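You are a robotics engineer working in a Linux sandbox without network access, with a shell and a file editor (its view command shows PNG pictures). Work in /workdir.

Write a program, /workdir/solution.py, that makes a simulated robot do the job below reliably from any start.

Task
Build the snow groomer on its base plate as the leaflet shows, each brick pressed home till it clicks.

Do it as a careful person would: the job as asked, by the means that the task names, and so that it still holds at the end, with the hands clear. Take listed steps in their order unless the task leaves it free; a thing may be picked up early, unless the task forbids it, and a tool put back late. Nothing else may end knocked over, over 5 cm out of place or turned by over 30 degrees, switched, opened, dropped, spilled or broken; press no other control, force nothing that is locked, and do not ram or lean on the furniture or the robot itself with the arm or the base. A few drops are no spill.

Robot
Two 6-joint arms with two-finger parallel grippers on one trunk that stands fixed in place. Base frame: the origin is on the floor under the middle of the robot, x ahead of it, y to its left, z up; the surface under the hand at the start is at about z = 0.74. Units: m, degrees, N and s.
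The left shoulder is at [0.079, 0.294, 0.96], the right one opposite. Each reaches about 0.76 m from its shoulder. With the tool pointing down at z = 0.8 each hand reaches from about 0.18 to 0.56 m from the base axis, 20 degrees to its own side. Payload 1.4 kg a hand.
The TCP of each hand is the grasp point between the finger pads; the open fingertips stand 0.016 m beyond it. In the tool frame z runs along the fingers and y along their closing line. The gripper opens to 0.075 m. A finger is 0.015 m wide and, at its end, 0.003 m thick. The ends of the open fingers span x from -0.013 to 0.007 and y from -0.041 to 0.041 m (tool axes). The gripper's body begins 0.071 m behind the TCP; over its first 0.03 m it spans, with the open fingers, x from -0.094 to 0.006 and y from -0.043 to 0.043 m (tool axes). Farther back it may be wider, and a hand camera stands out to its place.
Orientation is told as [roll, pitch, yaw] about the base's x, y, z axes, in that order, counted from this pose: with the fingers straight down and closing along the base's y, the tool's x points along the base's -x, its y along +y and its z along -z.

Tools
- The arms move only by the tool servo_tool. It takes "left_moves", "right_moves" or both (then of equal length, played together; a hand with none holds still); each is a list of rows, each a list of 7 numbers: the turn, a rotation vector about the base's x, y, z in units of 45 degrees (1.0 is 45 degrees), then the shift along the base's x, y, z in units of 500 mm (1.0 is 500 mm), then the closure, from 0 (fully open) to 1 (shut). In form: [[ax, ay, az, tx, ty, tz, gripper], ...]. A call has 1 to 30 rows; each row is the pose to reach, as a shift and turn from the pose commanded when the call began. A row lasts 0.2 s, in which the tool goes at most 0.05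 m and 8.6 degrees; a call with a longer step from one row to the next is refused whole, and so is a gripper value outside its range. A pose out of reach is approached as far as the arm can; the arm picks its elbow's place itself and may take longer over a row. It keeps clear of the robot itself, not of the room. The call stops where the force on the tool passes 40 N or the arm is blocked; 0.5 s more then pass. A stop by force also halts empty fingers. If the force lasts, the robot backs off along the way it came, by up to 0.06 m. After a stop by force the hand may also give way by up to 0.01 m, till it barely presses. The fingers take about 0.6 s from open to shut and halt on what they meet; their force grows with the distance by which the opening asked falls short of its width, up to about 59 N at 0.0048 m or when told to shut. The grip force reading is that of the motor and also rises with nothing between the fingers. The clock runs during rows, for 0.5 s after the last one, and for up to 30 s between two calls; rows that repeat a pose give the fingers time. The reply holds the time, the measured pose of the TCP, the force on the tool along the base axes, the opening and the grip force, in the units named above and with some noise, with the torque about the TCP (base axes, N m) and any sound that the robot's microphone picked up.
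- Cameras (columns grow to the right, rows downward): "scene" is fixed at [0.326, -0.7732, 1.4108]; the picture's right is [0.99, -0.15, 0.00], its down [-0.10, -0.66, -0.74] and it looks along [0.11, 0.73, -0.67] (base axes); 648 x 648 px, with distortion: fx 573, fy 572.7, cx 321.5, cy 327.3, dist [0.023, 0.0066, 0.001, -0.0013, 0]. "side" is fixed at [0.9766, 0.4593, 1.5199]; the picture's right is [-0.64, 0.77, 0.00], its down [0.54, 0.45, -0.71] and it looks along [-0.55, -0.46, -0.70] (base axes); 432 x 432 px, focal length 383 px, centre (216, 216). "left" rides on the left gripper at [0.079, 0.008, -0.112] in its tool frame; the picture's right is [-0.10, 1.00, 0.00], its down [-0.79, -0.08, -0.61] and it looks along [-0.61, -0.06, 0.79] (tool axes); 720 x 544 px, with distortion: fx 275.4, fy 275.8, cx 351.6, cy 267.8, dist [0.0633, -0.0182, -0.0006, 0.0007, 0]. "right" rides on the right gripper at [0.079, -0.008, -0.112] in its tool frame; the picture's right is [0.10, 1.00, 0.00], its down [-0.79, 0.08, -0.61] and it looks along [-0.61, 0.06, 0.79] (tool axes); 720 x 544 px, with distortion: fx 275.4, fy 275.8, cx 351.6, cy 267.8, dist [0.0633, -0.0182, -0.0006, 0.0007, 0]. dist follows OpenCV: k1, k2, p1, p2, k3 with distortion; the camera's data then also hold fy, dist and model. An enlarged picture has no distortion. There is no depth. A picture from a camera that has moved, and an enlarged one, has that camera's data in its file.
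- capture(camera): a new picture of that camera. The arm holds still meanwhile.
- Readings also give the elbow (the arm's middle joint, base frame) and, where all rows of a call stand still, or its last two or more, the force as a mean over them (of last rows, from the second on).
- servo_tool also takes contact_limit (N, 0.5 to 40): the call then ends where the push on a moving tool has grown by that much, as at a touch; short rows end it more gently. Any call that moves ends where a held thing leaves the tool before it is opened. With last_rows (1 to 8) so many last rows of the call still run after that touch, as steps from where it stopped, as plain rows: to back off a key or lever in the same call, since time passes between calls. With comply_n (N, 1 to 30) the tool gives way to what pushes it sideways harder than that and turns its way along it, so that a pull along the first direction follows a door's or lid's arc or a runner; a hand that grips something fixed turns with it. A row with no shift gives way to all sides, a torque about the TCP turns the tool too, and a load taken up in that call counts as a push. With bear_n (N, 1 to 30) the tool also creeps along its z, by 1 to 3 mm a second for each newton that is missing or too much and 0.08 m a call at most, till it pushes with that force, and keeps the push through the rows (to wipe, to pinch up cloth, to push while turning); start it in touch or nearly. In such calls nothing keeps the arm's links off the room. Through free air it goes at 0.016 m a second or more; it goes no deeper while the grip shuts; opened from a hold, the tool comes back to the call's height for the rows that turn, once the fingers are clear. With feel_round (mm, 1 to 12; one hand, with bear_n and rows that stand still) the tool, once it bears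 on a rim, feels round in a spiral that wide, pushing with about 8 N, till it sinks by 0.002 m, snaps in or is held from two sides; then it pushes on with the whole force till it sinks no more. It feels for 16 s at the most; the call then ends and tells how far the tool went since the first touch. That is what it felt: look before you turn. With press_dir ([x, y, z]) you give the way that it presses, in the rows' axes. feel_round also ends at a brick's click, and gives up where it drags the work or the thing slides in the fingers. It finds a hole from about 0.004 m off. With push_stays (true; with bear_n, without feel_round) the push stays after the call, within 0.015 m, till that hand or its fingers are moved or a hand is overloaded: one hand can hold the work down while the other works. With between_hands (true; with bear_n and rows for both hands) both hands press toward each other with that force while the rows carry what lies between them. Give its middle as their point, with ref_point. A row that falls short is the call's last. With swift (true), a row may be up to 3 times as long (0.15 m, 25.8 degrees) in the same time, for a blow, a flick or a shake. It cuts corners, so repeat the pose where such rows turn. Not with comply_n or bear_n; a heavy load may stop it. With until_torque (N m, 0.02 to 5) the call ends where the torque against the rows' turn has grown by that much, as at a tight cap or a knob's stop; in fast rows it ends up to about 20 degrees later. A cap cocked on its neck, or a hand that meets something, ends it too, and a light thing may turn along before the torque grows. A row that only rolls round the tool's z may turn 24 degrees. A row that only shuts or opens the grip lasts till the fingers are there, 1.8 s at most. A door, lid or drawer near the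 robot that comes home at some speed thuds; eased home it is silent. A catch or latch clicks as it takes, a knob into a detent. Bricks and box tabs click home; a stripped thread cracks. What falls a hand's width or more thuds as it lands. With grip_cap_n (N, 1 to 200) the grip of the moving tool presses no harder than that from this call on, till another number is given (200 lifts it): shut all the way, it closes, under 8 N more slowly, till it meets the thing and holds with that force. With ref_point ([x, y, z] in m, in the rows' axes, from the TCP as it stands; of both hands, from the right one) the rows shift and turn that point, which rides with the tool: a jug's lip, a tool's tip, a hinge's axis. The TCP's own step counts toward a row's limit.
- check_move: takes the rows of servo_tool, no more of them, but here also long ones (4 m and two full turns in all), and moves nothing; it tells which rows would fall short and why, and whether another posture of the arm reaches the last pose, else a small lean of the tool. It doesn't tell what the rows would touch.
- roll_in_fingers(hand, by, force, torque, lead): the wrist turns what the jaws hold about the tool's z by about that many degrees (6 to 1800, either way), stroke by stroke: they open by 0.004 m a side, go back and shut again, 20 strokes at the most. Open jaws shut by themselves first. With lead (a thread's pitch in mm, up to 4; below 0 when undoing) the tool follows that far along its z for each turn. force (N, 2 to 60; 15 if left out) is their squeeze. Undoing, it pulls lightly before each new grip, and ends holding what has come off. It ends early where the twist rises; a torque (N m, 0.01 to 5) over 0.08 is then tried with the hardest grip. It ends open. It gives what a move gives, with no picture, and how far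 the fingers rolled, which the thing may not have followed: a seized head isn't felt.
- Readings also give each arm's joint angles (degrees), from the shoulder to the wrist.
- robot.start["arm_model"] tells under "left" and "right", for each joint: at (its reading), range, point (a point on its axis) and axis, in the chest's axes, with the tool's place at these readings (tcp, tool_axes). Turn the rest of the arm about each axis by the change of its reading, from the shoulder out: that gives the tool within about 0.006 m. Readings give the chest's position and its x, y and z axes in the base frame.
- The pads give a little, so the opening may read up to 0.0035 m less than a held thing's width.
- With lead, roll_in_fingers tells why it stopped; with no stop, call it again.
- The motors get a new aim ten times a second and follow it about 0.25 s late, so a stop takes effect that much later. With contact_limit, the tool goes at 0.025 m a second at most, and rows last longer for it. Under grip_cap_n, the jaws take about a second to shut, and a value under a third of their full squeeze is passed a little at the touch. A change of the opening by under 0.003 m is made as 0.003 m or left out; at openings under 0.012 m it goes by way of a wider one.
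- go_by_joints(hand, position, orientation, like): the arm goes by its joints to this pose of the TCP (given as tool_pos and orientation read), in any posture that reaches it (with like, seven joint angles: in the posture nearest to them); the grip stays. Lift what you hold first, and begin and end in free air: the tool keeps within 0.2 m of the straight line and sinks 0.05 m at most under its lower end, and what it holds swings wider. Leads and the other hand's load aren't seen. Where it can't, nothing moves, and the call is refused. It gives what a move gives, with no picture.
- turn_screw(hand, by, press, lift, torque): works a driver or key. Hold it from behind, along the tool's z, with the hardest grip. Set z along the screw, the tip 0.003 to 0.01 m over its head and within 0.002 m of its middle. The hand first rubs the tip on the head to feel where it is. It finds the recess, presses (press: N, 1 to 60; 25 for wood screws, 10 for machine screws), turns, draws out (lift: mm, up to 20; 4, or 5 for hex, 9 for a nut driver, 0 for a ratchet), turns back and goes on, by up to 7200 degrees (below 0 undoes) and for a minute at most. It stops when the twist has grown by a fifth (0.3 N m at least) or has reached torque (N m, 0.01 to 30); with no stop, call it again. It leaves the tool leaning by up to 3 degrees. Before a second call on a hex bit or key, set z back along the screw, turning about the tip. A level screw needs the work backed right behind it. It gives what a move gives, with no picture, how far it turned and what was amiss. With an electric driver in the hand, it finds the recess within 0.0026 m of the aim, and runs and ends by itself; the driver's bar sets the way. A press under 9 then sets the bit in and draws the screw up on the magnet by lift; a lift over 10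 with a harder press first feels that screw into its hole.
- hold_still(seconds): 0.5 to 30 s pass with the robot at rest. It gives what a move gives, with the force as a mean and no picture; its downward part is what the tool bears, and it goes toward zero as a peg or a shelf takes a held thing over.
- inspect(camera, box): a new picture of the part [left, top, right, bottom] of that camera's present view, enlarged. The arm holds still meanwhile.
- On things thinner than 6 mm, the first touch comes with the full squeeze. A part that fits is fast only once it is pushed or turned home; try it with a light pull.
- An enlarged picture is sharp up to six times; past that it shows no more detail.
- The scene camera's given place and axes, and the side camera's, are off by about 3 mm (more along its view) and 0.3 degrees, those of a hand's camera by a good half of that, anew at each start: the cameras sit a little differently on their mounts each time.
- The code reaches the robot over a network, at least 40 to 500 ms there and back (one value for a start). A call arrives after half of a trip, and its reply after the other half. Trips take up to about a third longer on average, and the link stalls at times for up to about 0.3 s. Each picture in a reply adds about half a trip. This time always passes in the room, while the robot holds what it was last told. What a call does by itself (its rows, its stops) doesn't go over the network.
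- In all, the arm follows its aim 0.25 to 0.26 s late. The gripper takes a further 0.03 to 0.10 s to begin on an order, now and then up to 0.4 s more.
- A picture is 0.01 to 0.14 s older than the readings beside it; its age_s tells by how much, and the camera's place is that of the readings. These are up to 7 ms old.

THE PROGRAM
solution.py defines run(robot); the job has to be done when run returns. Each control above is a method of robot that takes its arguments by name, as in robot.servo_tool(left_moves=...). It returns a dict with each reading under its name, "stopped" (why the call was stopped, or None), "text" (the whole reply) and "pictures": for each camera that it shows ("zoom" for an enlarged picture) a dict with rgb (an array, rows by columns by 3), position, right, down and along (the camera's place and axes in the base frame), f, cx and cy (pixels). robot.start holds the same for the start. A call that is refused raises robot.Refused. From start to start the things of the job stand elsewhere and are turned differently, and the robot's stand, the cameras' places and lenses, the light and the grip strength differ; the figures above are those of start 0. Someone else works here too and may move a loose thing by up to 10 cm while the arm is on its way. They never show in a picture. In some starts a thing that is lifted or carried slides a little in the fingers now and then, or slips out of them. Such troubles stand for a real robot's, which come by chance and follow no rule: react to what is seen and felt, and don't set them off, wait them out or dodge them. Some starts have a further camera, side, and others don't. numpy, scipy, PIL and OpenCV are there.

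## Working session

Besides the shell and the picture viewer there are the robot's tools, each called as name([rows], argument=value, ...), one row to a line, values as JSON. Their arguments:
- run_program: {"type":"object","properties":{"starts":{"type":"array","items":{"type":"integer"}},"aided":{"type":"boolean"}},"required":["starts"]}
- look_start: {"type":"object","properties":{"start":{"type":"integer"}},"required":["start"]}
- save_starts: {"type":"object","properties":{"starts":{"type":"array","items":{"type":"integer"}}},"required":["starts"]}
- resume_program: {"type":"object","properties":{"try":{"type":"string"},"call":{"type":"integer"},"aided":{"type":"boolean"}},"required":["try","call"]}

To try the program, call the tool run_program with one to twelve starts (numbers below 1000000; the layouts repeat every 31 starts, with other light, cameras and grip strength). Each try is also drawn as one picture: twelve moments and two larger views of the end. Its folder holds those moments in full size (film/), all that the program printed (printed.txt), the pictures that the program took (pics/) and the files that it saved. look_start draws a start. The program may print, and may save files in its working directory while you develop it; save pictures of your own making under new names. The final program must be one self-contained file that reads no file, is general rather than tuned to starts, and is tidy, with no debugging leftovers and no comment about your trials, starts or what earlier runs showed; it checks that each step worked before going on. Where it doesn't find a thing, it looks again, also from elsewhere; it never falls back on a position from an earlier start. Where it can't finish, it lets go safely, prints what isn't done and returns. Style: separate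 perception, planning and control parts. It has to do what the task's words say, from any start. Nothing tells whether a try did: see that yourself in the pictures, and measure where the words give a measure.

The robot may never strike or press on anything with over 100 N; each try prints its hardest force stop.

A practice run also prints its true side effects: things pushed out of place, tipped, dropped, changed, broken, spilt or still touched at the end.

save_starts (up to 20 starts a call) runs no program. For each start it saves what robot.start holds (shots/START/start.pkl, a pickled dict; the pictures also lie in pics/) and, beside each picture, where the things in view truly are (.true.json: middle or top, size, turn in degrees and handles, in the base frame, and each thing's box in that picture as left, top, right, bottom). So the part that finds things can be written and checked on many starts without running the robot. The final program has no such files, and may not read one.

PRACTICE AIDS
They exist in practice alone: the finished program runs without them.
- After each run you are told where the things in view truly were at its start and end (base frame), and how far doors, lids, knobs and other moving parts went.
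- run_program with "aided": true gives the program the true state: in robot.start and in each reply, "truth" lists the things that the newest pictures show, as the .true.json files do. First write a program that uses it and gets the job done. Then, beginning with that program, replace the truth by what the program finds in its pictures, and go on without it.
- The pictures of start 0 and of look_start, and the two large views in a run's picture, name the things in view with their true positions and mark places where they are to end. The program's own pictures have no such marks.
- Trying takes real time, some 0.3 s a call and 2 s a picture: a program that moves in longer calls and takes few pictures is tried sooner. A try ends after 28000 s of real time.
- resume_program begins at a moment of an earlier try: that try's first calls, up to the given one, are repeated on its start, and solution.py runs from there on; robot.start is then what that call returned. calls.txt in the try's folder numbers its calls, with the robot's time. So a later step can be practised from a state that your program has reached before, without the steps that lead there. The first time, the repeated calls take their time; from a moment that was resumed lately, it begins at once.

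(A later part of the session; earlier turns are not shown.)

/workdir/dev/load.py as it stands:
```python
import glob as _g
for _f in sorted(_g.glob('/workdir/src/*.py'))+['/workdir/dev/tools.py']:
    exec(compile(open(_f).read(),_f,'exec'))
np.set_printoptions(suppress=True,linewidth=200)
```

```bash
cd /workdir; cat src/d_survey.py src/f_plan.py
```

```text
# ======================================================================================
# Perception: finding things by their colour against the mat
# ======================================================================================

WORK_AREA = np.array([[0.15, -0.85], [0.95, 0.85]])     # least and greatest x and y that are looked at


def in_work_area(points):
    return ((points[..., :2] > WORK_AREA[0]) & (points[..., :2] < WORK_AREA[1])).all(-1)


def silhouette(view, points, grow=0):
    mask = np.zeros(view.valid.shape, np.uint8)
    if (apply(inv(view.pose), points)[:, 2] > 0.02).all():
        hull = cv2.convexHull(np.round(view.project(points)).astype(np.int32))
        cv2.fillConvexPoly(mask, hull, 1)
        if grow:
            cv2.polylines(mask, [hull], True, 1, 2 * int(np.ceil(grow)))
    return mask > 0


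def morph(mask, operation, size):
    kernel = cv2.getStructuringElement(cv2.MORPH_ELLIPSE, (int(size) | 1,) * 2)
    return cv2.morphologyEx(mask.astype(np.uint8), operation, kernel) > 0


def regions(mask):
    """The connected parts of a mask, largest first."""
    count, labels, stats, _ = cv2.connectedComponentsWithStats(mask.astype(np.uint8))
    return [labels == i for i in sorted(range(1, count), key=lambda i: -stats[i, 4])[:60] if stats[i, 4] >= 8]


def pixels_of(mask):
    return np.argwhere(mask)[:, ::-1].astype(float)


class Colours:
    """Sorts the pixels of a view by their tint, measured against the green of the mat."""

    def __init__(self, view, table, like=None):
        red, green, blue = np.moveaxis(view.log, 2, 0)
        tint, self.level = np.dstack([red - green, blue - green]), view.log.mean(2)
        grid = np.stack(np.meshgrid(*map(np.arange, view.size)), -1).astype(float)
        self.ground = view.onto_level(grid, table)
        self.open = (view.valid > 0) & in_work_area(self.ground) & ~view.hand_mask
        green = self.open & (tint[..., 0] < -0.03) & (abs(tint[..., 1] + 0.33) < 0.2) & (self.level > 3.8)
        if green.sum() > 5000:
            self.mat_tint, self.mat_level = np.median(tint[green], axis=0), np.median(self.level[green])
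        else:
            self.mat_tint, self.mat_level = (like.mat_tint, like.mat_level) if like else ((-0.14, -0.29), 4.8)
        a, b = np.moveaxis(tint - self.mat_tint, 2, 0)
        self.mat = self.open & (np.hypot(a, 0.8 * b) < 0.1) & (self.level > self.mat_level - 0.9)
        rest = self.open & ~self.mat
        self.kinds = {"blue": rest & (b - a > 0.27) & (a < 0.04), "red": rest & (a > 0.42) & (b > -0.2 * a),
                      "warm": rest & (a > 0.15) & (b < -0.2 * a - 0.1)}
        self.kinds["plain"] = rest & ~np.any(list(self.kinds.values()), axis=0)


def fit_outline(view, shape, pose, mask):
    """Moves the pose till the shape's silhouette has the extent of the mask in all directions."""
    angles = np.arange(32) * np.pi / 16
    ways = np.array([np.cos(angles), np.sin(angles)])
    extent = (pixels_of(mask) @ ways).max(0) - 0.6      # blur spreads a patch
    per_mm = view.scale(pose[:3, 3]) / 1000

    def misfit(x):
        drawn = (view.project(apply(pose @ twist(x), shape.outline)) @ ways).max(0)
        return np.r_[(drawn - extent) / per_mm, x / view.leeway]

    return pose @ twist(least_squares(misfit, np.zeros(6), x_scale=view.leeway, loss="cauchy", f_scale=2.5).x)


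def fit_model(view, parts, pose, others=(), span=0.006):
    """The pose and score of the plate with what is built on it; the studs repeat, so their neighbours are tried."""
    fits = [search(view, parts, pose, [span, span, 0, 0, 0, 4 * span], FREE, others, step=0.002, tries=2)]
    for u, v in itertools.product((-1, 0, 1), repeat=2):
        if span > 0.004 and (u or v):
            moved = refine([view], parts, fits[0][0] @ frame((u * PITCH, v * PITCH, 0)), FREE, others)
            fits.append((moved, match(view, parts, moved, others)))
    return max(fits, key=lambda fit: fit[1])


def plate_guesses(view, colours, table, bridge):
    """Poses of the plate that the blue patches of a view suggest; gaps of `bridge` pixels don't part a patch."""
    blue = morph(colours.kinds["blue"], cv2.MORPH_OPEN, 3)
    for patch in regions(morph(blue, cv2.MORPH_CLOSE, bridge))[:4]:
        ground = view.onto_level(pixels_of(patch), table + THIN)
        centre, sides, angle = cv2.minAreaRect(ground[:, :2].astype(np.float32))
        if 0.13 < max(sides) < 0.29 and 0.08 < min(sides) < 0.2:
            guess = upright(*centre, table, np.radians(angle + 90 * (sides[0] < sides[1])))
            yield fit_outline(view, BASE_PLATE, guess, patch)


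def find_plate(camera, wide, world):
    """The pose of the plate that a wide view shows and the enlarged view that it was fitted in, or None."""
    colours, bridge = Colours(wide, world.table), 25 if world.built else 7
    for guess in plate_guesses(wide, colours, world.table, bridge):
        view = camera.look(apply(guess, BASE_PLATE.corners * 1.25), 160)
        close = plate_guesses(view, Colours(view, world.table, colours), world.table, bridge * view.f[0] / wide.f[0])
        guess = next(close, guess)
        ends = guess @ BASE_PLATE.turns
        if not world.built:
            ends = [min(ends, key=lambda end: 0 if world.plate is None else gap(end, world.plate)[1])]
        pose, score = max((fit_model(view, world.model(), end) for end in ends), key=lambda fit: fit[1])
        if score > 0.6:
            return pose, view


KINDS = {"red": "red", "yellow": "warm", "orange": "warm", "black": "plain", "grey": "plain", "white": "plain"}
SHADES = {"black": -1.05, "grey": 0.0, "white": 0.55}      # log brightness against the mat's


@dataclass(eq=False)
class Find:
    """A brick seen in a view; `shade` tells black, grey and white ones of one shape apart."""
    shape: Shape
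    pose: np.ndarray
    score: float
    shade: float


def covered(view, things, grow):
    """The pixels on which these things, given as (shape, pose), show."""
    mask = np.zeros(view.valid.shape, bool)
    for shape, pose in things:
        mask |= silhouette(view, apply(pose, shape.outline), grow * view.scale(pose[:3, 3]))
    return mask


def patches(view, colours, known, grow):
    """The patches on the mat that the known things don't account for, as (kind of colour, mask)."""
    taken, found = covered(view, known, grow), []
    calm = colours.mat | taken | view.hand_mask
    for kind in ("red", "warm", "plain"):
        for patch in regions(morph(colours.kinds[kind] & ~taken, cv2.MORPH_OPEN, 3)):
            ground = colours.ground[patch]
            per_mm = view.scale(ground.mean(0)) / 1000
            ring = morph(patch, cv2.MORPH_DILATE, 9 + 8 * per_mm) & ~morph(patch, cv2.MORPH_DILATE, 5)
            thick = cv2.distanceTransform(patch.astype(np.uint8), cv2.DIST_L2, 3).max() + 0.5
            if (80 < patch.sum() / per_mm ** 2 < 16000 and thick / per_mm > 3.5 and np.ptp(ground, axis=0).max() < 0.3
                    and colours.mat[ring].mean() > 0.25 and calm[ring].mean() > 0.4):
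                found.append((kind, patch))
    return found


def shade_of(view, colours, shape, pose):
    mask = silhouette(view, apply(pose, shape.corners)) & colours.open
    ring = morph(mask, cv2.MORPH_DILATE, 0.03 * view.scale(pose[:3, 3])) & colours.mat
    mask = morph(mask, cv2.MORPH_ERODE, 3)
    ground = np.percentile(colours.level[ring], 70) if ring.any() else colours.mat_level
    return np.percentile(colours.level[mask], 35) - ground if mask.any() else 0.0


def fit_patch(view, colours, patch, shapes, table, others):
    """The brick, of these shapes and standing on the table, that fits a patch best."""
    ground = view.onto_level(pixels_of(patch), table + BRICK / 2)
    middle, extent = ground.mean(0), np.linalg.norm(ground - ground.mean(0), axis=1).max()
    finds = []
    for shape in shapes:
        guess = upright(*view.onto_level(pixels_of(patch).mean(0), table + shape.height / 2)[:2], table, 0)
        span = np.clip(extent - shape.radius, 0.008, 0.03)
        whirl = 0 if len(shape.studs) == 1 else shape.period / 2
        pose, score = search(view, alone(shape), guess, [span, span, 0, 0, 0, whirl], ON_TABLE, others, step=0.002)
        mask = silhouette(view, apply(pose, shape.corners)) & colours.open
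        if mask.any():
            score += 0.3 * (mask[patch].mean() - 1) - 0.8 * colours.mat[mask].mean()
            finds.append(Find(shape, pose, score, shade_of(view, colours, shape, pose)))
    return max(finds, key=lambda find: find.score, default=None)


def build_of(shape):
    return (KINDS[shape.colour], shape.form, shape.height, *shape.half)


def alike(a, b):
    """Whether two shapes differ in nothing but their shade."""
    return build_of(a) == build_of(b)


def is_gone(view, colours, shape, pose):
    """Whether a view shows bare mat where the brick should be."""
    mask = silhouette(view, apply(pose, shape.corners))
    return mask.sum() > 20 and colours.mat[mask].mean() > 0.8


def find_bricks(camera, wide, colours, world, wanted):
    """The missing bricks that show in a wide view at places that are `wanted`; each is looked at closely."""
    shapes = world.missing()
    spots = [wide.onto_level(pixels_of(patch), world.table + BRICK / 2)
             for kind, patch in patches(wide, colours, world.things(), 0.009)
             if any(KINDS[shape.colour] == kind for shape in shapes) and wide.inside(pixels_of(patch), 2).all()]
    spots = sorted((spot for spot in spots if wanted(spot.mean(0))), key=lambda spot: np.linalg.norm(spot[0] - wide.eye))
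    finds = []
    while spots:
        view = camera.look(spots[0], wide.scale(spots[0][0]) * 0.33)
        shown = [spot is spots[0] or view.inside(view.project(spot), 12).all() for spot in spots]
        middles = np.array([spot.mean(0) for spot, seen in zip(spots, shown) if seen])
        spots = [spot for spot, seen in zip(spots, shown) if not seen]
        close, tried = Colours(view, world.table, colours), np.zeros(view.valid.shape, bool)
        for _ in range(3):
            known = world.things() + [(find.shape, find.pose) for find in finds]
            for kind, patch in patches(view, close, known, 0.004):
                middle = view.onto_level(pixels_of(patch).mean(0), world.table + BRICK / 2)
                if tried[patch].mean() < 0.9 and np.linalg.norm(middles - middle, axis=1).min() < 0.05:
                    fitting = {build_of(shape): shape for shape in shapes if KINDS[shape.colour] == kind}.values()
                    find = fit_patch(view, close, patch, fitting, world.table, known)
                    if find and find.score > 0.5:
                        finds.append(find)
                    else:
                        tried |= patch
    return finds


NEARBY = np.array([0.01, 0.01, 0.004, 0.015, 0.015, 0.2])
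IN_FINGERS = np.array([0.002, 0.002, 0.002, 0.02, 0.02, 0.02])


def fit_near(view, shape, pose, span, others):
    """The pose and score of a brick that is thought to lie within `span` of this pose."""
    whirl = 0 if len(shape.studs) == 1 else min(0.2, 15 * span)
    return search(view, alone(shape), pose, [span, span, 0, 0, 0, whirl], NEARBY, others)


def fit_held(view, shape, held, sure):
    """The pose in the tool's frame and the score of a brick in the fingers; `sure` is the score that it last had."""
    pose = refine([view], alone(shape), view.tool @ held, IN_FINGERS)
    fits = [(pose, match(view, alone(shape), pose))]
    edges = Edges(view, alone(shape), pose)
    if fits[0][1] < sure - 0.08 and len(edges) > 10:
        grid = pose_grid(view.tool, [0.01, 0.003, 0.01, 0, 0.35, 0], [0.0015, 0.0015, 0.0015, 1, 0.07, 1]) @ held
        for index in np.argsort(-edges.score(grid, 0.0008 * view.scale(pose[:3, 3]), most=200))[:12:3]:
            pose = refine([view], alone(shape), grid[index], 2 * IN_FINGERS, reaches=(7, 5, 3, 2, 1.5, 1.5))
            fits.append((pose, match(view, alone(shape), pose)))
    pose, score = max(fits, key=lambda fit: fit[1])
    return inv(view.tool) @ pose, score


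# ======================================================================================
# Planning: what is where, and how much room it leaves
# ======================================================================================

@dataclass(eq=False)
class Brick:
    shape: Shape
    pose: np.ndarray
    shades: list = field(default_factory=list)


class Mat:
    """The part of the table that has been seen to be bare mat, with the holes that things make filled in."""

    CELL = 0.005

    def __init__(self):
        axes = [np.arange(low, high, self.CELL) for low, high in WORK_AREA.T]
        self.cells = np.stack(np.meshgrid(*axes, indexing="ij"), -1)
        self.seen = np.zeros(self.cells.shape[:2], bool)
        self.inset = np.zeros(self.seen.shape)

    def add(self, view, colours, table):
        points = np.dstack([self.cells, np.full(self.seen.shape, table)])
        pixels = view.project(points)
        self.seen |= morph(view.inside(pixels) & view.at(colours.mat, pixels), cv2.MORPH_OPEN, 3)
        whole = morph(np.pad(self.seen, 40), cv2.MORPH_CLOSE, 0.17 / self.CELL)
        self.inset = cv2.distanceTransform(whole.astype(np.uint8), cv2.DIST_L2, 5)[40:-40, 40:-40] * self.CELL

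    def depth(self, points):
        """How far inside the mat's edge the points are."""
        index = np.round((points[..., :2] - WORK_AREA[0]) / self.CELL).astype(int).clip(0, np.array(self.seen.shape) - 1)
        return self.inset[index[..., 0], index[..., 1]]


class World:
    """What the robot knows of the table and the things on it."""

    def __init__(self):
        self.table, self.mat = TABLE, Mat()
        self.plate, self.plate_lost = None, False
        self.loose, self.built = [], []

    def model(self):
        """The plate and what is built on it, in the plate's frame."""
        return alone(BASE_PLATE) + [(seat.shape, seat.pose) for seat in self.built]

    def bricks(self, without=None):
        return [(brick.shape, brick.pose) for brick in self.loose if brick is not without]

    def things(self, without=None):
        model = [] if self.plate is None else [(shape, self.plate @ pose) for shape, pose in self.model()]
        return model + self.bricks(without)

    def to_build(self):
        return [seat for seat in LEAFLET if seat not in self.built]

    def missing(self):
        """The shapes that are still needed and whose places aren't known."""
        shapes = [seat.shape for seat in self.to_build()]
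        for brick in self.loose:
            shapes.remove(brick.shape)
        return shapes

    def add(self, finds):
        """Takes in the finds that stand for missing bricks, best first, and names those of one build by their shades."""
        for find in sorted(finds, key=lambda find: -find.score):
            fitting = [shape for shape in self.missing() if alike(shape, find.shape)]
            if fitting and all(gap(brick.pose, find.pose)[0] > 0.014 for brick in self.loose):
                self.loose.append(Brick(fitting[0], self.level(find.pose), [find.shade]))
        bricks = [brick for brick in self.loose if alike(brick.shape, GREY_2X4)]
        shapes = [seat.shape for seat in self.to_build() if alike(seat.shape, GREY_2X4)]
        if bricks:
            misfit = np.subtract.outer([np.median(b.shades) for b in bricks], [SHADES[s.colour] for s in shapes]) ** 2
            for i, j in zip(*linear_sum_assignment(misfit)):
                bricks[i].shape = shapes[j]

    def level(self, pose):
        """The pose as it must be for a thing that stands on the table."""
        return upright(*pose[:2, 3], self.table, yaw_of(pose))


class Blocks:
    """Upright boxes that stand for things, two for each: one for its body and one for its studs."""

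    def __init__(self, things):
        rows = []
        for shape, pose in things:
            if tilt_of(pose) < 0.08:
                low, high = shape.studs.min(0), shape.studs.max(0)
                x, y, top = apply(pose, (low + high) / 2)
                rows.append([*pose[:2, 3], yaw_of(pose), *shape.half, top])
                rows.append([x, y, yaw_of(pose), *((high - low)[:2] / 2 + STUD_RADIUS), top + STUD_HEIGHT])
            else:
                points = apply(pose, shape.outline)
                centre, sides, angle = cv2.minAreaRect(points[:, :2].astype(np.float32))
                rows += [[*centre, np.radians(angle), sides[0] / 2, sides[1] / 2, points[:, 2].max()]] * 2
        rows = np.array(rows).reshape(-1, 6)
        self.centre, self.yaw, self.half, self.top = rows[:, :2], rows[:, 2], rows[:, 3:5], rows[:, 5]

    def beside(self, points):
        """The level distance from each point to each box."""
        x, y = np.moveaxis(points[..., None, :2] - self.centre, -1, 0)
        cos, sin = np.cos(self.yaw), np.sin(self.yaw)
        return np.hypot(np.maximum(abs(x * cos + y * sin) - self.half[:, 0], 0),
                        np.maximum(abs(y * cos - x * sin) - self.half[:, 1], 0))

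    def room(self, points):
        """The distance, sideways or upward, from each point to each box."""
        return np.maximum(self.beside(points), points[..., 2:] - self.top)

    def lift(self, points, aside):
        """How far the points have to rise to be over every box that is within `aside` of them."""
        return np.where(self.beside(points) < aside, self.top - points[:, 2:], -1).max(initial=-1)


@functools.lru_cache(None)
def footing(shape):
    """Points all round the underside of a shape."""
    return shape.points[shape.on_body & (shape.points[:, 2] < 0.001)][::2]


def route(arm, start, goal, points, world, over):
    """Poses that take the hand up, across and down; `points` ride with the tool and pass over all things."""
    ends = arm.joints(np.array([start, goal]))
    if np.isnan(ends).any():
        return [goal]
    ends += arm.offsets(ends)
    count = 1 + int(max(gap(start, goal)[0] / 0.025, np.degrees(abs(ends[1] - ends[0]).max()) / 6))
    blocks, poses, needed = Blocks(world.things()), [], world.table + BRICK + STUD_HEIGHT + over
    for share in np.linspace(0, 1, count + 1):
        pose = arm.kinematics.forward(ends[0] + share * (ends[1] - ends[0]))
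        pose[2, 3] = start[2, 3] + share * (goal - start)[2, 3]
        swept = apply(pose, points)
        poses.append((pose, swept[:, 2].min()))
        needed = max(needed, swept[:, 2].min() + blocks.lift(swept, 0.02) + over)
    across = [within_reach(arm, raised(pose, max(0, needed - lowest))) for pose, lowest in poses]
    return across[:1] + across + across[-1:] + [goal]


def within_reach(arm, pose):
    """The pose itself, or the nearest one toward the arm's base that the arm reaches."""
    inward = unit(np.r_[arm.base - pose[:2, 3], 0])
    for distance in np.arange(0, 0.05, 0.004):
        if arm.margin(shifted(pose, inward * distance)) > 0:
            return shifted(pose, inward * distance)
    return pose


def stance(arm, azimuth, radius, height, tilt, spin=0):
    """A tool pose given round the arm's base; angles in degrees."""
    azimuth, tilt, spin = np.radians([azimuth, tilt, spin])
    position = np.r_[arm.base + radius * np.array([np.cos(azimuth), np.sin(azimuth)]), TABLE + height]
    return frame(position, tool_rotation(azimuth, tilt) @ turn(UP * spin))


def calibration_poses(arm, plate, count):
    """Poses of widely differing joint angles from which the hand's camera has a clear view of the plate."""
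    inward = -np.sign(arm.base[1])
    poses = np.array([stance(arm, inward * azimuth, *rest) for azimuth in (-25, 0, 20, 40)
                      for rest in itertools.product((0.22, 0.33, 0.44), (0.14, 0.24), (-15, 5, 25, 45), range(-90, 91, 30))])
    corners, good = apply(plate, BASE_PLATE.corners), []
    for pose in poses[arm.margin(poses) > 10]:
        camera = pose @ arm.true_mount()
        x, y, z = apply(inv(camera), corners).T
        sight = camera[:3, 3] - plate[:3, 3]
        if (z > 0.05).all() and (abs(x / z) < 1.0).all() and (abs(y / z + 0.5) < 0.33).all() \
                and unit(sight)[2] > 0.4 and apply(pose, HAND)[:, 2].min() > TABLE + 0.12:
            good.append(pose)
    if not good:
        return []
    joints = arm.joints(np.array(good)) * [1, 1, 1, 1, 1, 0.4]
    chosen = [int(np.argmin([np.linalg.norm((pose - plate)[:3, 3]) for pose in good]))]
    while len(chosen) < min(count, len(good)):
        chosen.append(int(np.linalg.norm(joints[:, None] - joints[chosen], axis=2).min(1).argmax()))
    return [good[i] for i in sorted(chosen, key=lambda i: joints[i, 5])]
```

```bash
cd /workdir; cat src/g_grasps.py; cat dev/trace.py dev/logs.py dev/build.sh
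```

```text
# ======================================================================================
# Planning: how to hold a brick
# ======================================================================================

TILTS = (-30, -20, -10, 0, 10, 20, 30, 35, 40, 45, 50, 55)
PAD = box_points((-0.0075, 0, TIP - 0.03), (0.007, 0, TIP), 0.001)
STUD_PAIR = PITCH + 2 * STUD_RADIUS


@dataclass(eq=False)
class Grasp:
    pose: np.ndarray            # the tool in the brick's frame once the fingers are shut
    approach: np.ndarray        # the same before they shut; a brick that is taken askew turns in them
    width: float
    opening: float
    cost: float
    pressing: float             # the further cost of pressing the brick home with it
    touch: bool                 # the fingertips are set down on a face before they shut

    @property
    def bearing(self):
        return tuple(np.round(self.approach[:3, :3], 2).flat)

    @property
    def release(self):
        return min(self.opening, self.width + 0.006)


def finger_pose(tilt, low, top):
    """The tool with its lowest corner at `low` and the part of its pads below `top` centred on the origin."""
    rotation = tool_rotation(0, np.radians(tilt))
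    pad = PAD @ rotation.T
    z = low - pad[:, 2].min()
    return frame((-pad[pad[:, 2] + z <= top, 0].mean(), 0, z), rotation)


def make_grasp(heading, place, tilt, low, top, width, spare, cost, pressing, touch, skew=0):
    centre, fingers = upright(0, 0, 0, heading) @ frame((*place, 0)), finger_pose(tilt, low, top)
    opening = min(OPEN, width / np.cos(skew) + 0.02 * abs(np.tan(skew)) + spare)
    pressing += 0.5 * (tilt / 10) ** 2 if abs(tilt) <= 30 else np.inf
    return Grasp(centre @ fingers, centre @ upright(0, 0, 0, skew) @ fingers, width, opening,
                 cost + (tilt / 40) ** 2, pressing, touch)


def side_grasps(shape):
    for heading in np.arange(0, 2 * np.pi - 0.01, np.pi / (6 if shape.form == "round" else 2)):
        lengthwise = abs(np.cos(heading)) > 0.5
        length, width = 2 * (shape.half if lengthwise else shape.half[::-1])
        top = LIP if shape.form == "slope" and not lengthwise else shape.height
        if width > OPEN - 0.008:
            continue
        ends = [0] + [side * (length / 2 - 0.012) for side in (-1, 1) if length > 0.05]
        for tilt, low, along, spare in itertools.product(TILTS, (0.004, 0.0085) if top > LIP else (0,), ends, (0.02, 0.01)):
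            cost = 0.4 * (spare < 0.015) + 0.5 * (width > 0.05) + 0.2 * (low > 0.005) + 20 * abs(along) + (top < shape.height)
            pressing = np.inf if along or top < shape.height else 0
            yield make_grasp(heading, (along, 0), tilt, low, top, width, spare, cost, pressing, low == 0)
            if tilt >= 45 and low < 0.005 and spare > 0.015 and width < 0.05 and shape.form != "round":
                for skew in np.radians([-30, -15, 15, 30]):
                    yield make_grasp(heading, (along, 0), tilt, low, top, width, spare - 0.006,
                                     cost + 1 + 4 * abs(skew), np.inf, low == 0, skew)


def stud_grasps(shape):
    """Grasps across two rows of studs: upright fingers span two studs of each row, tilted ones take one."""
    for heading in np.arange(4) * np.pi / 2:
        studs = np.round(apply(upright(0, 0, 0, -heading), shape.studs)[:, :2], 4)
        columns, rows = np.unique(studs[:, 0]), np.unique(studs[:, 1])
        for tilt in TILTS:
            stops = columns if abs(tilt) > 10 else (columns[1:] + columns[:-1]) / 2
            for place in itertools.product(stops, (rows[1:] + rows[:-1]) / 2):
                off = np.linalg.norm(place)
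                if shape is BASE_PLATE or off < 0.02:
                    yield make_grasp(heading, place, tilt, shape.height, shape.height + STUD_HEIGHT, STUD_PAIR, 0.004,
                                     1.5 + 10 * off + 2 * (len(rows) > 2), 0 if off < 0.001 else np.inf, True)


@functools.lru_cache(None)
def grasps_of(shape):
    found = list(side_grasps(shape)) + list(stud_grasps(shape) if shape in (BASE_PLATE, RED_2X6, RED_PLATE) else ())
    return [grasp for grasp in found if apply(grasp.pose, HAND)[:, 2].min() > 0.011]


def reach_cost(arm, poses):
    """Grows as poses, or those a little over them, come near the ends of the arm's reach."""
    margin = np.minimum(arm.margin(poses), arm.margin(raised(poses, 0.04)))
    return np.where(margin > 2, (np.maximum(16 - margin, 0) / 8) ** 2, np.inf)


def spare_room(blocks, pose, grasp, opening):
    """For each thing, how much more room it leaves the hand than that needs; the need grows away from the tips."""
    points = hand_points(grasp.width, opening)
    need = 0.001 + 0.05 * (TIP - points[:, 2:])
    room = blocks.room(apply(raised(pose, 0.0015 * grasp.touch), points)) - need
    return room.min(0).reshape(-1, 2).min(1)


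def crowding(spare):
    return float(((0.01 - spare.clip(0, 0.01)) / 0.01).max(initial=0) ** 2) * 2


@functools.lru_cache(None)
def built_before(seat):
    return Blocks(alone(BASE_PLATE) + [(s.shape, s.pose) for s in LEAFLET[:LEAFLET.index(seat)]])


@functools.lru_cache(None)
def seat_grasps(seat):
    """The grasps that can press a brick home at this seat, as (grasp, the brick's place on the plate, cost)."""
    found = []
    for grasp in grasps_of(seat.shape):
        for place in seat.pose @ seat.shape.turns if np.isfinite(grasp.pressing) else ():
            spare = spare_room(built_before(seat), place @ grasp.pose, grasp, grasp.release).min()
            if spare > 0:
                found.append((grasp, place, grasp.pressing + 0.7 * (1 - min(spare / 0.002, 1))))
    return found


def one_per_bearing(options, bearing, cost):
    """The cheapest of the options for each bearing, cheapest first."""
    best = {}
    for option in sorted(options, key=cost):
        best.setdefault(bearing(option), option)
    return list(best.values())


# ======================================================================================
# Planning: what to do next
# ======================================================================================

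RELAY = 3.0     # the cost of setting a brick down and taking it up again


@dataclass
class Hold:
    """A way to take a thing; the bricks in `blockers` have to be moved first."""
    cost: float
    arm: ArmModel
    grasp: Grasp
    blockers: list = field(default_factory=list)


@dataclass
class Step:
    """Take the brick to the goal: a pose on the table or, with a seat, on the plate. With no brick, drag the plate."""
    cost: float
    hold: Hold
    brick: Brick
    goal: np.ndarray
    seat: Seat = None


def plate_path(start, goal, count):
    """Poses from the start to one goal or to each of a stack of them."""
    goal = np.asarray(goal)[..., None, :, :]
    share = np.linspace(0, 1, count)
    yaw = yaw_of(start) + share * wrap(np.arctan2(goal[..., 1, 0], goal[..., 0, 0]) - yaw_of(start))
    return level_poses(start[:3, 3] + share[:, None] * (goal - start)[..., :3, 3], yaw)


def level_poses(positions, yaws):
    positions, yaws = np.broadcast_arrays(positions, np.asarray(yaws)[..., None])
    poses = np.zeros(positions.shape[:-1] + (4, 4))
    poses[..., 0, 0] = poses[..., 1, 1] = np.cos(yaws[..., 0])
    poses[..., 1, 0], poses[..., 0, 1] = np.sin(yaws[..., 0]), -np.sin(yaws[..., 0])
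    poses[..., :3, 3], poses[..., 2, 2], poses[..., 3, 3] = positions, 1, 1
    return poses


def carried(poses, points):
    """The points as they lie for each pose of a stack."""
    return points @ np.swapaxes(poses[..., :3, :3], -1, -2) + poses[..., None, :3, 3]


class Planner:
    """Chooses the next step: bring the plate within reach, clear a brick away, bring one nearer or build it in."""

    YAWS = np.radians(np.arange(0, 360, 15))

    def __init__(self, arms, world):
        self.arms, self.world = arms, world
        self.site = None        # where the plate is to be dragged
        self.shunned = {}       # further costs of bearings that failed, by (arm, shape, bearing)

    def shun(self, step):
        key = (step.hold.arm, step.brick and step.brick.shape, step.hold.grasp.bearing)
        self.shunned[key] = self.shunned.get(key, 0) + 1.0

    def next_step(self):
        """The next step, or None if there is no way on."""
        world = self.world
        if self.site is None:
            self.site = self.choose_site()
        if self.site is None:
            return None
        if max(np.array(gap(self.site, world.plate)) / (0.015, 0.15)) > 1:
            return self.toward_site()
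        self.site = world.plate
        seat = world.to_build()[0]
        steps = [self.fetch(brick, seat) for brick in world.loose if brick.shape is seat.shape]
        step = min(filter(None, steps), key=lambda s: s.cost, default=None)
        return step and self.unblocked(step)

    def spots(self, step):
        axes = [np.arange(low, high, step) for low, high in WORK_AREA.T]
        return np.stack(np.meshgrid(*axes, [self.world.table], indexing="ij"), -1).reshape(-1, 3)

    def distance(self, points):
        """From the nearest arm's base."""
        return np.min([np.linalg.norm(points[..., :2] - arm.base, axis=-1) for arm in self.arms], axis=0)

    # ---- the plate

    def building_cost(self, plates):
        total = np.zeros(len(plates))
        for seat in self.world.to_build():
            alive, best = np.flatnonzero(np.isfinite(total)), np.full(len(plates), np.inf)
            options = [option for option in seat_grasps(seat) if np.allclose(option[1], seat.pose)]
            for grasp, place, cost in one_per_bearing(options, lambda o: o[0].bearing, lambda o: o[0].cost + o[2]):
                for arm in self.arms:
                    near = alive[(np.linalg.norm(plates[alive, :2, 3] - arm.base, axis=1) < 0.62)
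                                 & (best[alive] > grasp.cost + cost)]
                    best[near] = np.minimum(best[near], grasp.cost + cost + reach_cost(arm, plates[near] @ place @ grasp.pose))
            total += best
        return total

    def in_the_way(self, sites):
        """For each site, which loose bricks the plate would come too near on its way there."""
        paths, found = plate_path(self.world.plate, sites, 7), []
        for brick in self.world.loose:
            points = apply(brick.pose, brick.shape.corners[::1 + 3 * (brick.shape.form == "round")])
            local = (np.r_[points, [points.mean(0)]] - paths[..., None, :3, 3]) @ paths[..., :3, :3]
            apart = np.linalg.norm((abs(local[..., :2]) - BASE_PLATE.half).clip(0), axis=-1).min(-1)
            found.append(apart.min(-1) < np.minimum(0.02, apart[..., 0] - 0.003))
        return np.array(found, bool).reshape(-1, len(sites)).T

    def choose_site(self):
        """The pose of the plate that weighs easy building best against the work of getting it there."""
        plate, spots = self.world.plate, self.spots(0.02)
        spots = spots[(np.linalg.norm(spots - plate[:3, 3], axis=1) < 0.35) & (self.distance(spots) < 0.56)
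                      & (self.world.mat.depth(spots) > BASE_PLATE.half[1])]
        sites = level_poses(spots[:, None], self.YAWS).reshape(-1, 4, 4)
        sites = sites[abs(wrap(np.arctan2(sites[:, 1, 0], sites[:, 0, 0]) - yaw_of(plate))) < np.radians(95)]
        depth = self.world.mat.depth(carried(plate_path(plate, sites, 7), footing(BASE_PLATE)[::8])).min(-1)
        sites = np.r_[[plate], sites[(depth[:, -1] > 0.012) & (depth.min(1) >= np.minimum(0.01, depth[:, 0] - 0.004))]]
        swing = np.linalg.norm((sites - plate)[:, :3, 0], axis=1)
        cost = 10 * np.linalg.norm((sites - plate)[:, :3, 3], axis=1) + swing + 0.6 * RELAY * self.in_the_way(sites).sum(1)
        cost[1:] += RELAY
        ends = [np.eye(4)] + [upright(0, 0, 0, np.pi)] * (not self.world.built)
        costs = np.array([cost + self.building_cost(sites @ end) for end in ends])
        end, index = np.unravel_index(costs.argmin(), costs.shape)
        self.world.plate = plate @ ends[end]
        return sites[index] @ ends[end] if np.isfinite(costs.min()) else None

    def swept(self):
        """Points that the plate will pass over."""
        points = box_points((*-BASE_PLATE.half, 0), (*BASE_PLATE.half, 0), 0.025)
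        return carried(plate_path(self.world.plate, self.site, 7), points).reshape(-1, 3)

    def toward_site(self):
        world = self.world
        bricks = list(itertools.compress(world.loose, self.in_the_way(self.site[None])[0]))
        if bricks:
            steps = [self.clear(brick, np.zeros((0, 3))) for brick in bricks]
            step = min(filter(None, steps), key=lambda s: s.cost, default=None)
            return step and self.unblocked(step)
        path, grasps, options = plate_path(world.plate, self.site, 9), grasps_of(BASE_PLATE), []
        for arm in self.arms:
            costs = np.maximum.accumulate(reach_cost(arm, path @ np.array([g.pose for g in grasps])[:, None]), axis=1)
            for grasp, cost in zip(grasps, costs):
                last = np.isfinite(cost).sum() - 1
                if last > 1:
                    options.append((cost[last] + grasp.cost + 3 * (len(path) - 1 - last)
                                    + self.shunned.get((arm, None, grasp.bearing), 0), arm, grasp, last))
        built, loose = Blocks(world.model()[1:]), Blocks(world.bricks())
        for cost, arm, grasp, last in sorted(options, key=lambda option: option[0]):
            if spare_room(built, grasp.pose, grasp, grasp.opening).min(initial=1) > 0.003 and all(
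                    spare_room(loose, pose @ grasp.pose, grasp, grasp.opening).min(initial=1) > 0.003 for pose in path[:last + 1]):
                return Step(cost, Hold(cost, arm, grasp), None, path[last])

    # ---- the bricks

    def obstacles(self, brick):
        """Blocks for all other things, and a function that turns the room among them into a cost and blockers."""
        blocks, others = Blocks(self.world.things(brick)), [b for b in self.world.loose if b is not brick]
        fixed = len(self.world.model())

        def judge(pose, grasp, opening, among=slice(None)):
            spare = spare_room(blocks, pose, grasp, opening)
            blockers = list(itertools.compress(others, spare[fixed:] < 0.001))
            if spare[:fixed][among].min(initial=1) < 0:
                return np.inf, []
            return crowding(np.r_[spare[:fixed][among], spare[fixed:]]) + 1.5 * RELAY * len(blockers), blockers

        return blocks, judge

    def holds(self, brick):
        grasps, judge, found = grasps_of(brick.shape), self.obstacles(brick)[1], []
        poses = brick.pose @ np.array([grasp.approach for grasp in grasps])
        for arm in self.arms:
            for grasp, pose, cost in zip(grasps, poses, reach_cost(arm, poses)):
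                if np.isfinite(cost):
                    more, blockers = judge(pose, grasp, grasp.opening)
                    cost += more + grasp.cost + self.shunned.get((arm, brick.shape, grasp.bearing), 0)
                    found += [Hold(cost, arm, grasp, blockers)] * bool(np.isfinite(cost))
        return found

    def seatings(self, seat):
        """The ways to press a brick home with the plate at its site: (cost, place) by (arm, grasp)."""
        options, found = seat_grasps(seat), {}
        poses = self.site @ np.array([place @ grasp.pose for grasp, place, _ in options])
        for arm in self.arms:
            for (grasp, place, cost), more in zip(options, reach_cost(arm, poses)):
                if cost + more < found.get((arm, grasp), [np.inf])[0]:
                    found[arm, grasp] = cost + more, place
        return found

    def fetch(self, brick, seat):
        """The brick's next step on its way to the seat."""
        holds, seatings, steps = self.holds(brick), self.seatings(seat), []
        judge = self.obstacles(brick)[1]
        for hold in holds:
            if (hold.arm, hold.grasp) in seatings:
                cost, place = seatings[hold.arm, hold.grasp]
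                more, blockers = judge(self.site @ place @ hold.grasp.pose, hold.grasp, hold.grasp.release, slice(0))
                both = Hold(hold.cost, hold.arm, hold.grasp, hold.blockers + blockers)
                steps.append(Step(hold.cost + cost + more, both, brick, place, seat))
        if min([step.cost for step in steps], default=np.inf) > RELAY:
            steps.append(self.relay(brick, holds, seatings, np.zeros((0, 3))))
        return min(filter(None, steps), key=lambda step: step.cost, default=None)

    def clear(self, brick, keep_out, holds=None):
        """A step that takes the brick off the plate's way and the given points, to where it is handy later."""
        seat = next(seat for seat in self.world.to_build() if seat.shape is brick.shape)
        return self.relay(brick, holds or self.holds(brick), self.seatings(seat), keep_out, haste=0.3)

    def unblocked(self, step, keep_out=np.zeros((0, 3)), depth=3):
        """The step itself, or one that moves a brick that is in its way."""
        if not step.hold.blockers:
            return step
        grasp, poses = step.hold.grasp, [step.brick.pose] + ([self.site @ step.goal] if step.seat else [])
        points = np.vstack([apply(pose @ grasp.approach, hand_points(grasp.width, grasp.opening)) for pose in poses])
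        keep_out = np.r_[keep_out, points[points[:, 2] < self.world.table + 0.045]]
        steps = [self.clear(brick, keep_out) for brick in step.hold.blockers] if depth else []
        step = min(filter(None, steps), key=lambda s: s.cost, default=None)
        return step and self.unblocked(step, keep_out, depth - 1)

    def free_spots(self, brick, blocks, keep_out):
        """Spots on the mat with room for the brick, and what their crowding costs."""
        spots = self.spots(0.02)
        spots = spots[(self.world.mat.depth(spots) > brick.shape.radius + 0.012) & (self.distance(spots) < 0.6)]
        taken = np.r_[keep_out, self.swept()]
        apart = np.minimum(blocks.beside(spots).min(1),
                           np.linalg.norm(spots[:, None, :2] - taken[:, :2], axis=2).min(1) - 0.015) - brick.shape.radius
        free = apart > 0.012
        return spots[free], 2 * (1 - np.minimum(apart[free] / 0.045, 1)) ** 2

    def relay(self, brick, holds, seatings, keep_out, haste=1.0):
        """The best step that sets the brick down elsewhere; `haste` weighs how handy it then lies for its seat."""
        blocks, judge = self.obstacles(brick)
        spots, crowded = self.free_spots(brick, blocks, keep_out)
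        poses = level_poses(spots[:, None], self.YAWS).reshape(-1, 4, 4)
        finals = one_per_bearing(seatings, lambda key: (key[0], key[1].bearing), lambda key: seatings[key][0] + key[1].cost)
        if not len(poses) or not finals:
            return None
        onward = 2.5 * RELAY + 40 * np.maximum(np.linalg.norm(poses[:, :2, 3] - finals[0][0].base, axis=1) - 0.42, 0)
        after = np.full(len(poses), -1)
        for index, (arm, grasp) in enumerate(finals[:40]):
            least = seatings[arm, grasp][0] + grasp.cost
            near = np.flatnonzero((np.linalg.norm(poses[:, :2, 3] - arm.base, axis=1) < 0.62) & (onward > least))
            cost = least + reach_cost(arm, poses[near] @ grasp.pose)
            after[near[cost < onward[near]]] = index
            onward[near] = np.minimum(onward[near], cost)
        base = RELAY + haste * onward + np.repeat(crowded, len(self.YAWS)) + 2 * np.linalg.norm((poses - brick.pose)[:, :2, 3], axis=1)
        best = None
        for hold in one_per_bearing(holds, lambda h: (h.arm, h.grasp.bearing), lambda h: h.cost)[:30]:
            near = np.flatnonzero((np.linalg.norm(poses[:, :2, 3] - hold.arm.base, axis=1) < 0.62)
                                  & (base + hold.cost < (best.cost if best else np.inf)))
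            costs = base[near] + hold.cost + reach_cost(hold.arm, poses[near] @ hold.grasp.pose)
            for cost, index in sorted(zip(costs, near))[:40]:
                if cost >= (best.cost if best else np.inf):
                    break
                more, blockers = judge(poses[index] @ hold.grasp.pose, hold.grasp, hold.grasp.opening)
                if after[index] >= 0:
                    grasp = finals[after[index]][1]
                    more += haste * judge(poses[index] @ grasp.pose, grasp, grasp.opening)[0]
                if not blockers and cost + more < (best.cost if best else np.inf):
                    best = Step(cost + more, hold, brick, poses[index])
        return best


# ---- dev-only tracing (appended to the solution in practice builds)
import pickle, time, traceback
TRACE = open('trace.txt', 'w') if __name__ != 'offline' else None
LOG = []
def say(*a):
    print('[%d]' % (len(LOG) - 1), *a, file=TRACE, flush=True)
def fmt(T, n=1): return ' '.join('%.*f' % (n, x) for x in np.r_[T[:3, 3] * 1e3, np.degrees(rotvec(T))])
def tilt_name(g): return '%d/%d%s%s' % (round(np.degrees(np.arcsin(np.clip(-g.pose[2, 0], -1, 1)))), round(g.width * 1e3), 't' * g.touch, 'k' * (not np.allclose(g.pose, g.approach)))
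def wrap_method(cls, name, before=None, after=None):
    old = getattr(cls, name) if cls else globals()[name]
    def new(*a, **k):
        if before: before(*a, **k)
        r = old(*a, **k)
        if after: after(r, *a, **k)
        return r
    if cls: setattr(cls, name, new)
    else: globals()[name] = new
def _strip(r): return {k: ({c: {x: y for x, y in p.items() if x != 'rgb'} for c, p in v.items()} if k == 'pictures' else v) for k, v in r.items()}
def _logged(r, self, name, **a):
    LOG.append((name, a, _strip(r)))
    extra = [x[:110] for x in r['text'].split('\n') if not x.startswith(('left_', 'right_', 'chest', 'time_s', 'right joints', 'left joints', 'taken', 'stops so far', 'stopped in')) and 'has an f, cx' not in x]
    if extra or r['stopped']: say('      ~', {k: v for k, v in a.items() if 'moves' not in k and k != 'press_dir'}, (r['stopped'] or '').split('hand): ')[-1].split('; the comm')[0].replace('the force on the tool changed by as much as was asked', 'contact'), *extra)
wrap_method(Link, '__init__', after=lambda r, self, robot: LOG.append(('start', {}, _strip(robot.start))))
wrap_method(Link, 'call', after=_logged)
wrap_method(Job, 'carry_out', before=lambda self, s: say('STEP', 'drag' if s.brick is None else ('BUILD ' if s.seat else 'relay ') + s.brick.shape.name, [h.name for h in self.hands if h.model is s.hold.arm][0], tilt_name(s.hold.grasp), 'cost %.1f' % s.cost, 'from', np.round((s.brick.pose if s.brick else self.world.plate)[:2, 3], 3), 'to', np.round(s.goal[:2, 3], 3), 't=%.0f' % self.hands[0].link.readings['time_s']))
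wrap_method(None, 'fit_near', after=lambda r, view, shape, pose, span, others: say('   near %.2f' % r[1], fmt(inv(pose) @ r[0])))
wrap_method(None, 'fit_held', after=lambda r, view, shape, held, sure: (gap(held, r[0])[0] > .0007 or gap(held, r[0])[1] > .015 or r[1] < .55) and say('   held %.2f' % r[1], fmt(inv(held) @ r[0])))
_sc = [0]
wrap_method(None, 'fit_model', after=lambda r, view, parts, pose, others=(), span=.006: (_sc.__setitem__(0, r[1]), (span > .004 or r[1] < .6) and say('   model %.2f' % r[1], fmt(inv(pose) @ r[0]))))
wrap_method(Insertion, 'measure', after=lambda r, self, span=0: say('   E', fmt(r), '| off %.2f' % (1e3 * self.offset(r)), 'sc %.2f %.2f' % (self.load.score, _sc[0]), 'F', *self.hand.force))
wrap_method(Insertion, 'bear', after=lambda r, self, force, rows=10, slide=None, **k: say('   bear', force, k or '', '' if slide is None else 'wipe', 'F', *self.hand.force, 'CLICK' * self.clicked))
wrap_method(Hand, 'close_on', after=lambda r, self, target, grasp: say('   shut %.1f' % (self.opening * 1e3), fmt(inv(target) @ self.pose)))
wrap_method(World, 'add', after=lambda r, self, finds: say('   found', ', '.join('%s %.2f/%.1f' % (f.shape.name.replace(' brick', ''), f.score, f.shade) for f in finds), '| missing', len(self.missing())))
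wrap_method(Job, 'calibrate', after=lambda r, self: [say('CAL', h.name, np.degrees(h.model.values[:9]).round(1).tolist(), (h.model.values[9:] * 1e3).round(1).tolist(), 'tips', h.model.tips is not None, 'table %.4f' % self.world.table) for h in self.hands])
wrap_method(Mishap, '__init__', before=lambda self, *a: say('MISHAP', *a))
_run = run
def run(robot):
    t = time.process_time()
    try:
        _run(robot)
    except Exception:
        say(traceback.format_exc()); raise
    finally:
        say('END cpu %.0f' % (time.process_time() - t))
        pickle.dump(LOG, open('log.pkl', 'wb'))
# offline helpers (exec after load.py)
import os,json,glob
def load_log(run): 
    run=glob.glob('/workdir/runs/%s*'%run)[0] if not os.path.isdir(run) else run
    L=pickle.load(open(run+'/log.pkl','rb'));load_log.run=run
    return L
def with_pics(L,i):
    r=dict(L[i][2]);r['pictures']={c:dict(p,rgb=cv2.imread(pic_path(L,i,c))[:,:,::-1].copy()) for c,p in r.get('pictures',{}).items()}
    return r
def pic_path(L,i,c='zoom'):
    if i==0: return '%s/pics/000_%s.png'%(load_log.run,c)
    files=sorted((f for f in glob.glob(load_log.run+'/pics/*.png') if '/000_' not in f),key=lambda f:int(os.path.basename(f).split('_')[0]))
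    return files[sum(bool(x[2].get('pictures')) for x in L[1:i])]
def read_pose(r,n): return frame(r[n+'_tool_pos'],Rotation.from_euler('xyz',r[n+'_orientation'],degrees=True).as_matrix()@TOOL_DOWN)
class Replay:
    class Refused(Exception): pass
    class End(BaseException): pass
    def __init__(s,run,stop=None):
        s.L=load_log(run);s.i=0;s.start=with_pics(s.L,0);s.stop=stop or len(s.L)-1
    def __getattr__(s,name):
        def f(**k):
            if s.i>=s.stop: raise s.End()
            s.i+=1
            assert s.L[s.i][0]==name,(s.i,s.L[s.i][0],name)
            return with_pics(s.L,s.i)
        return f
#!/bin/bash
# usage: build.sh [extra files...]   (src + extras -> solution.py)
cd /workdir; cat src/*.py "$@" > solution.py; python3 -m py_compile solution.py
```

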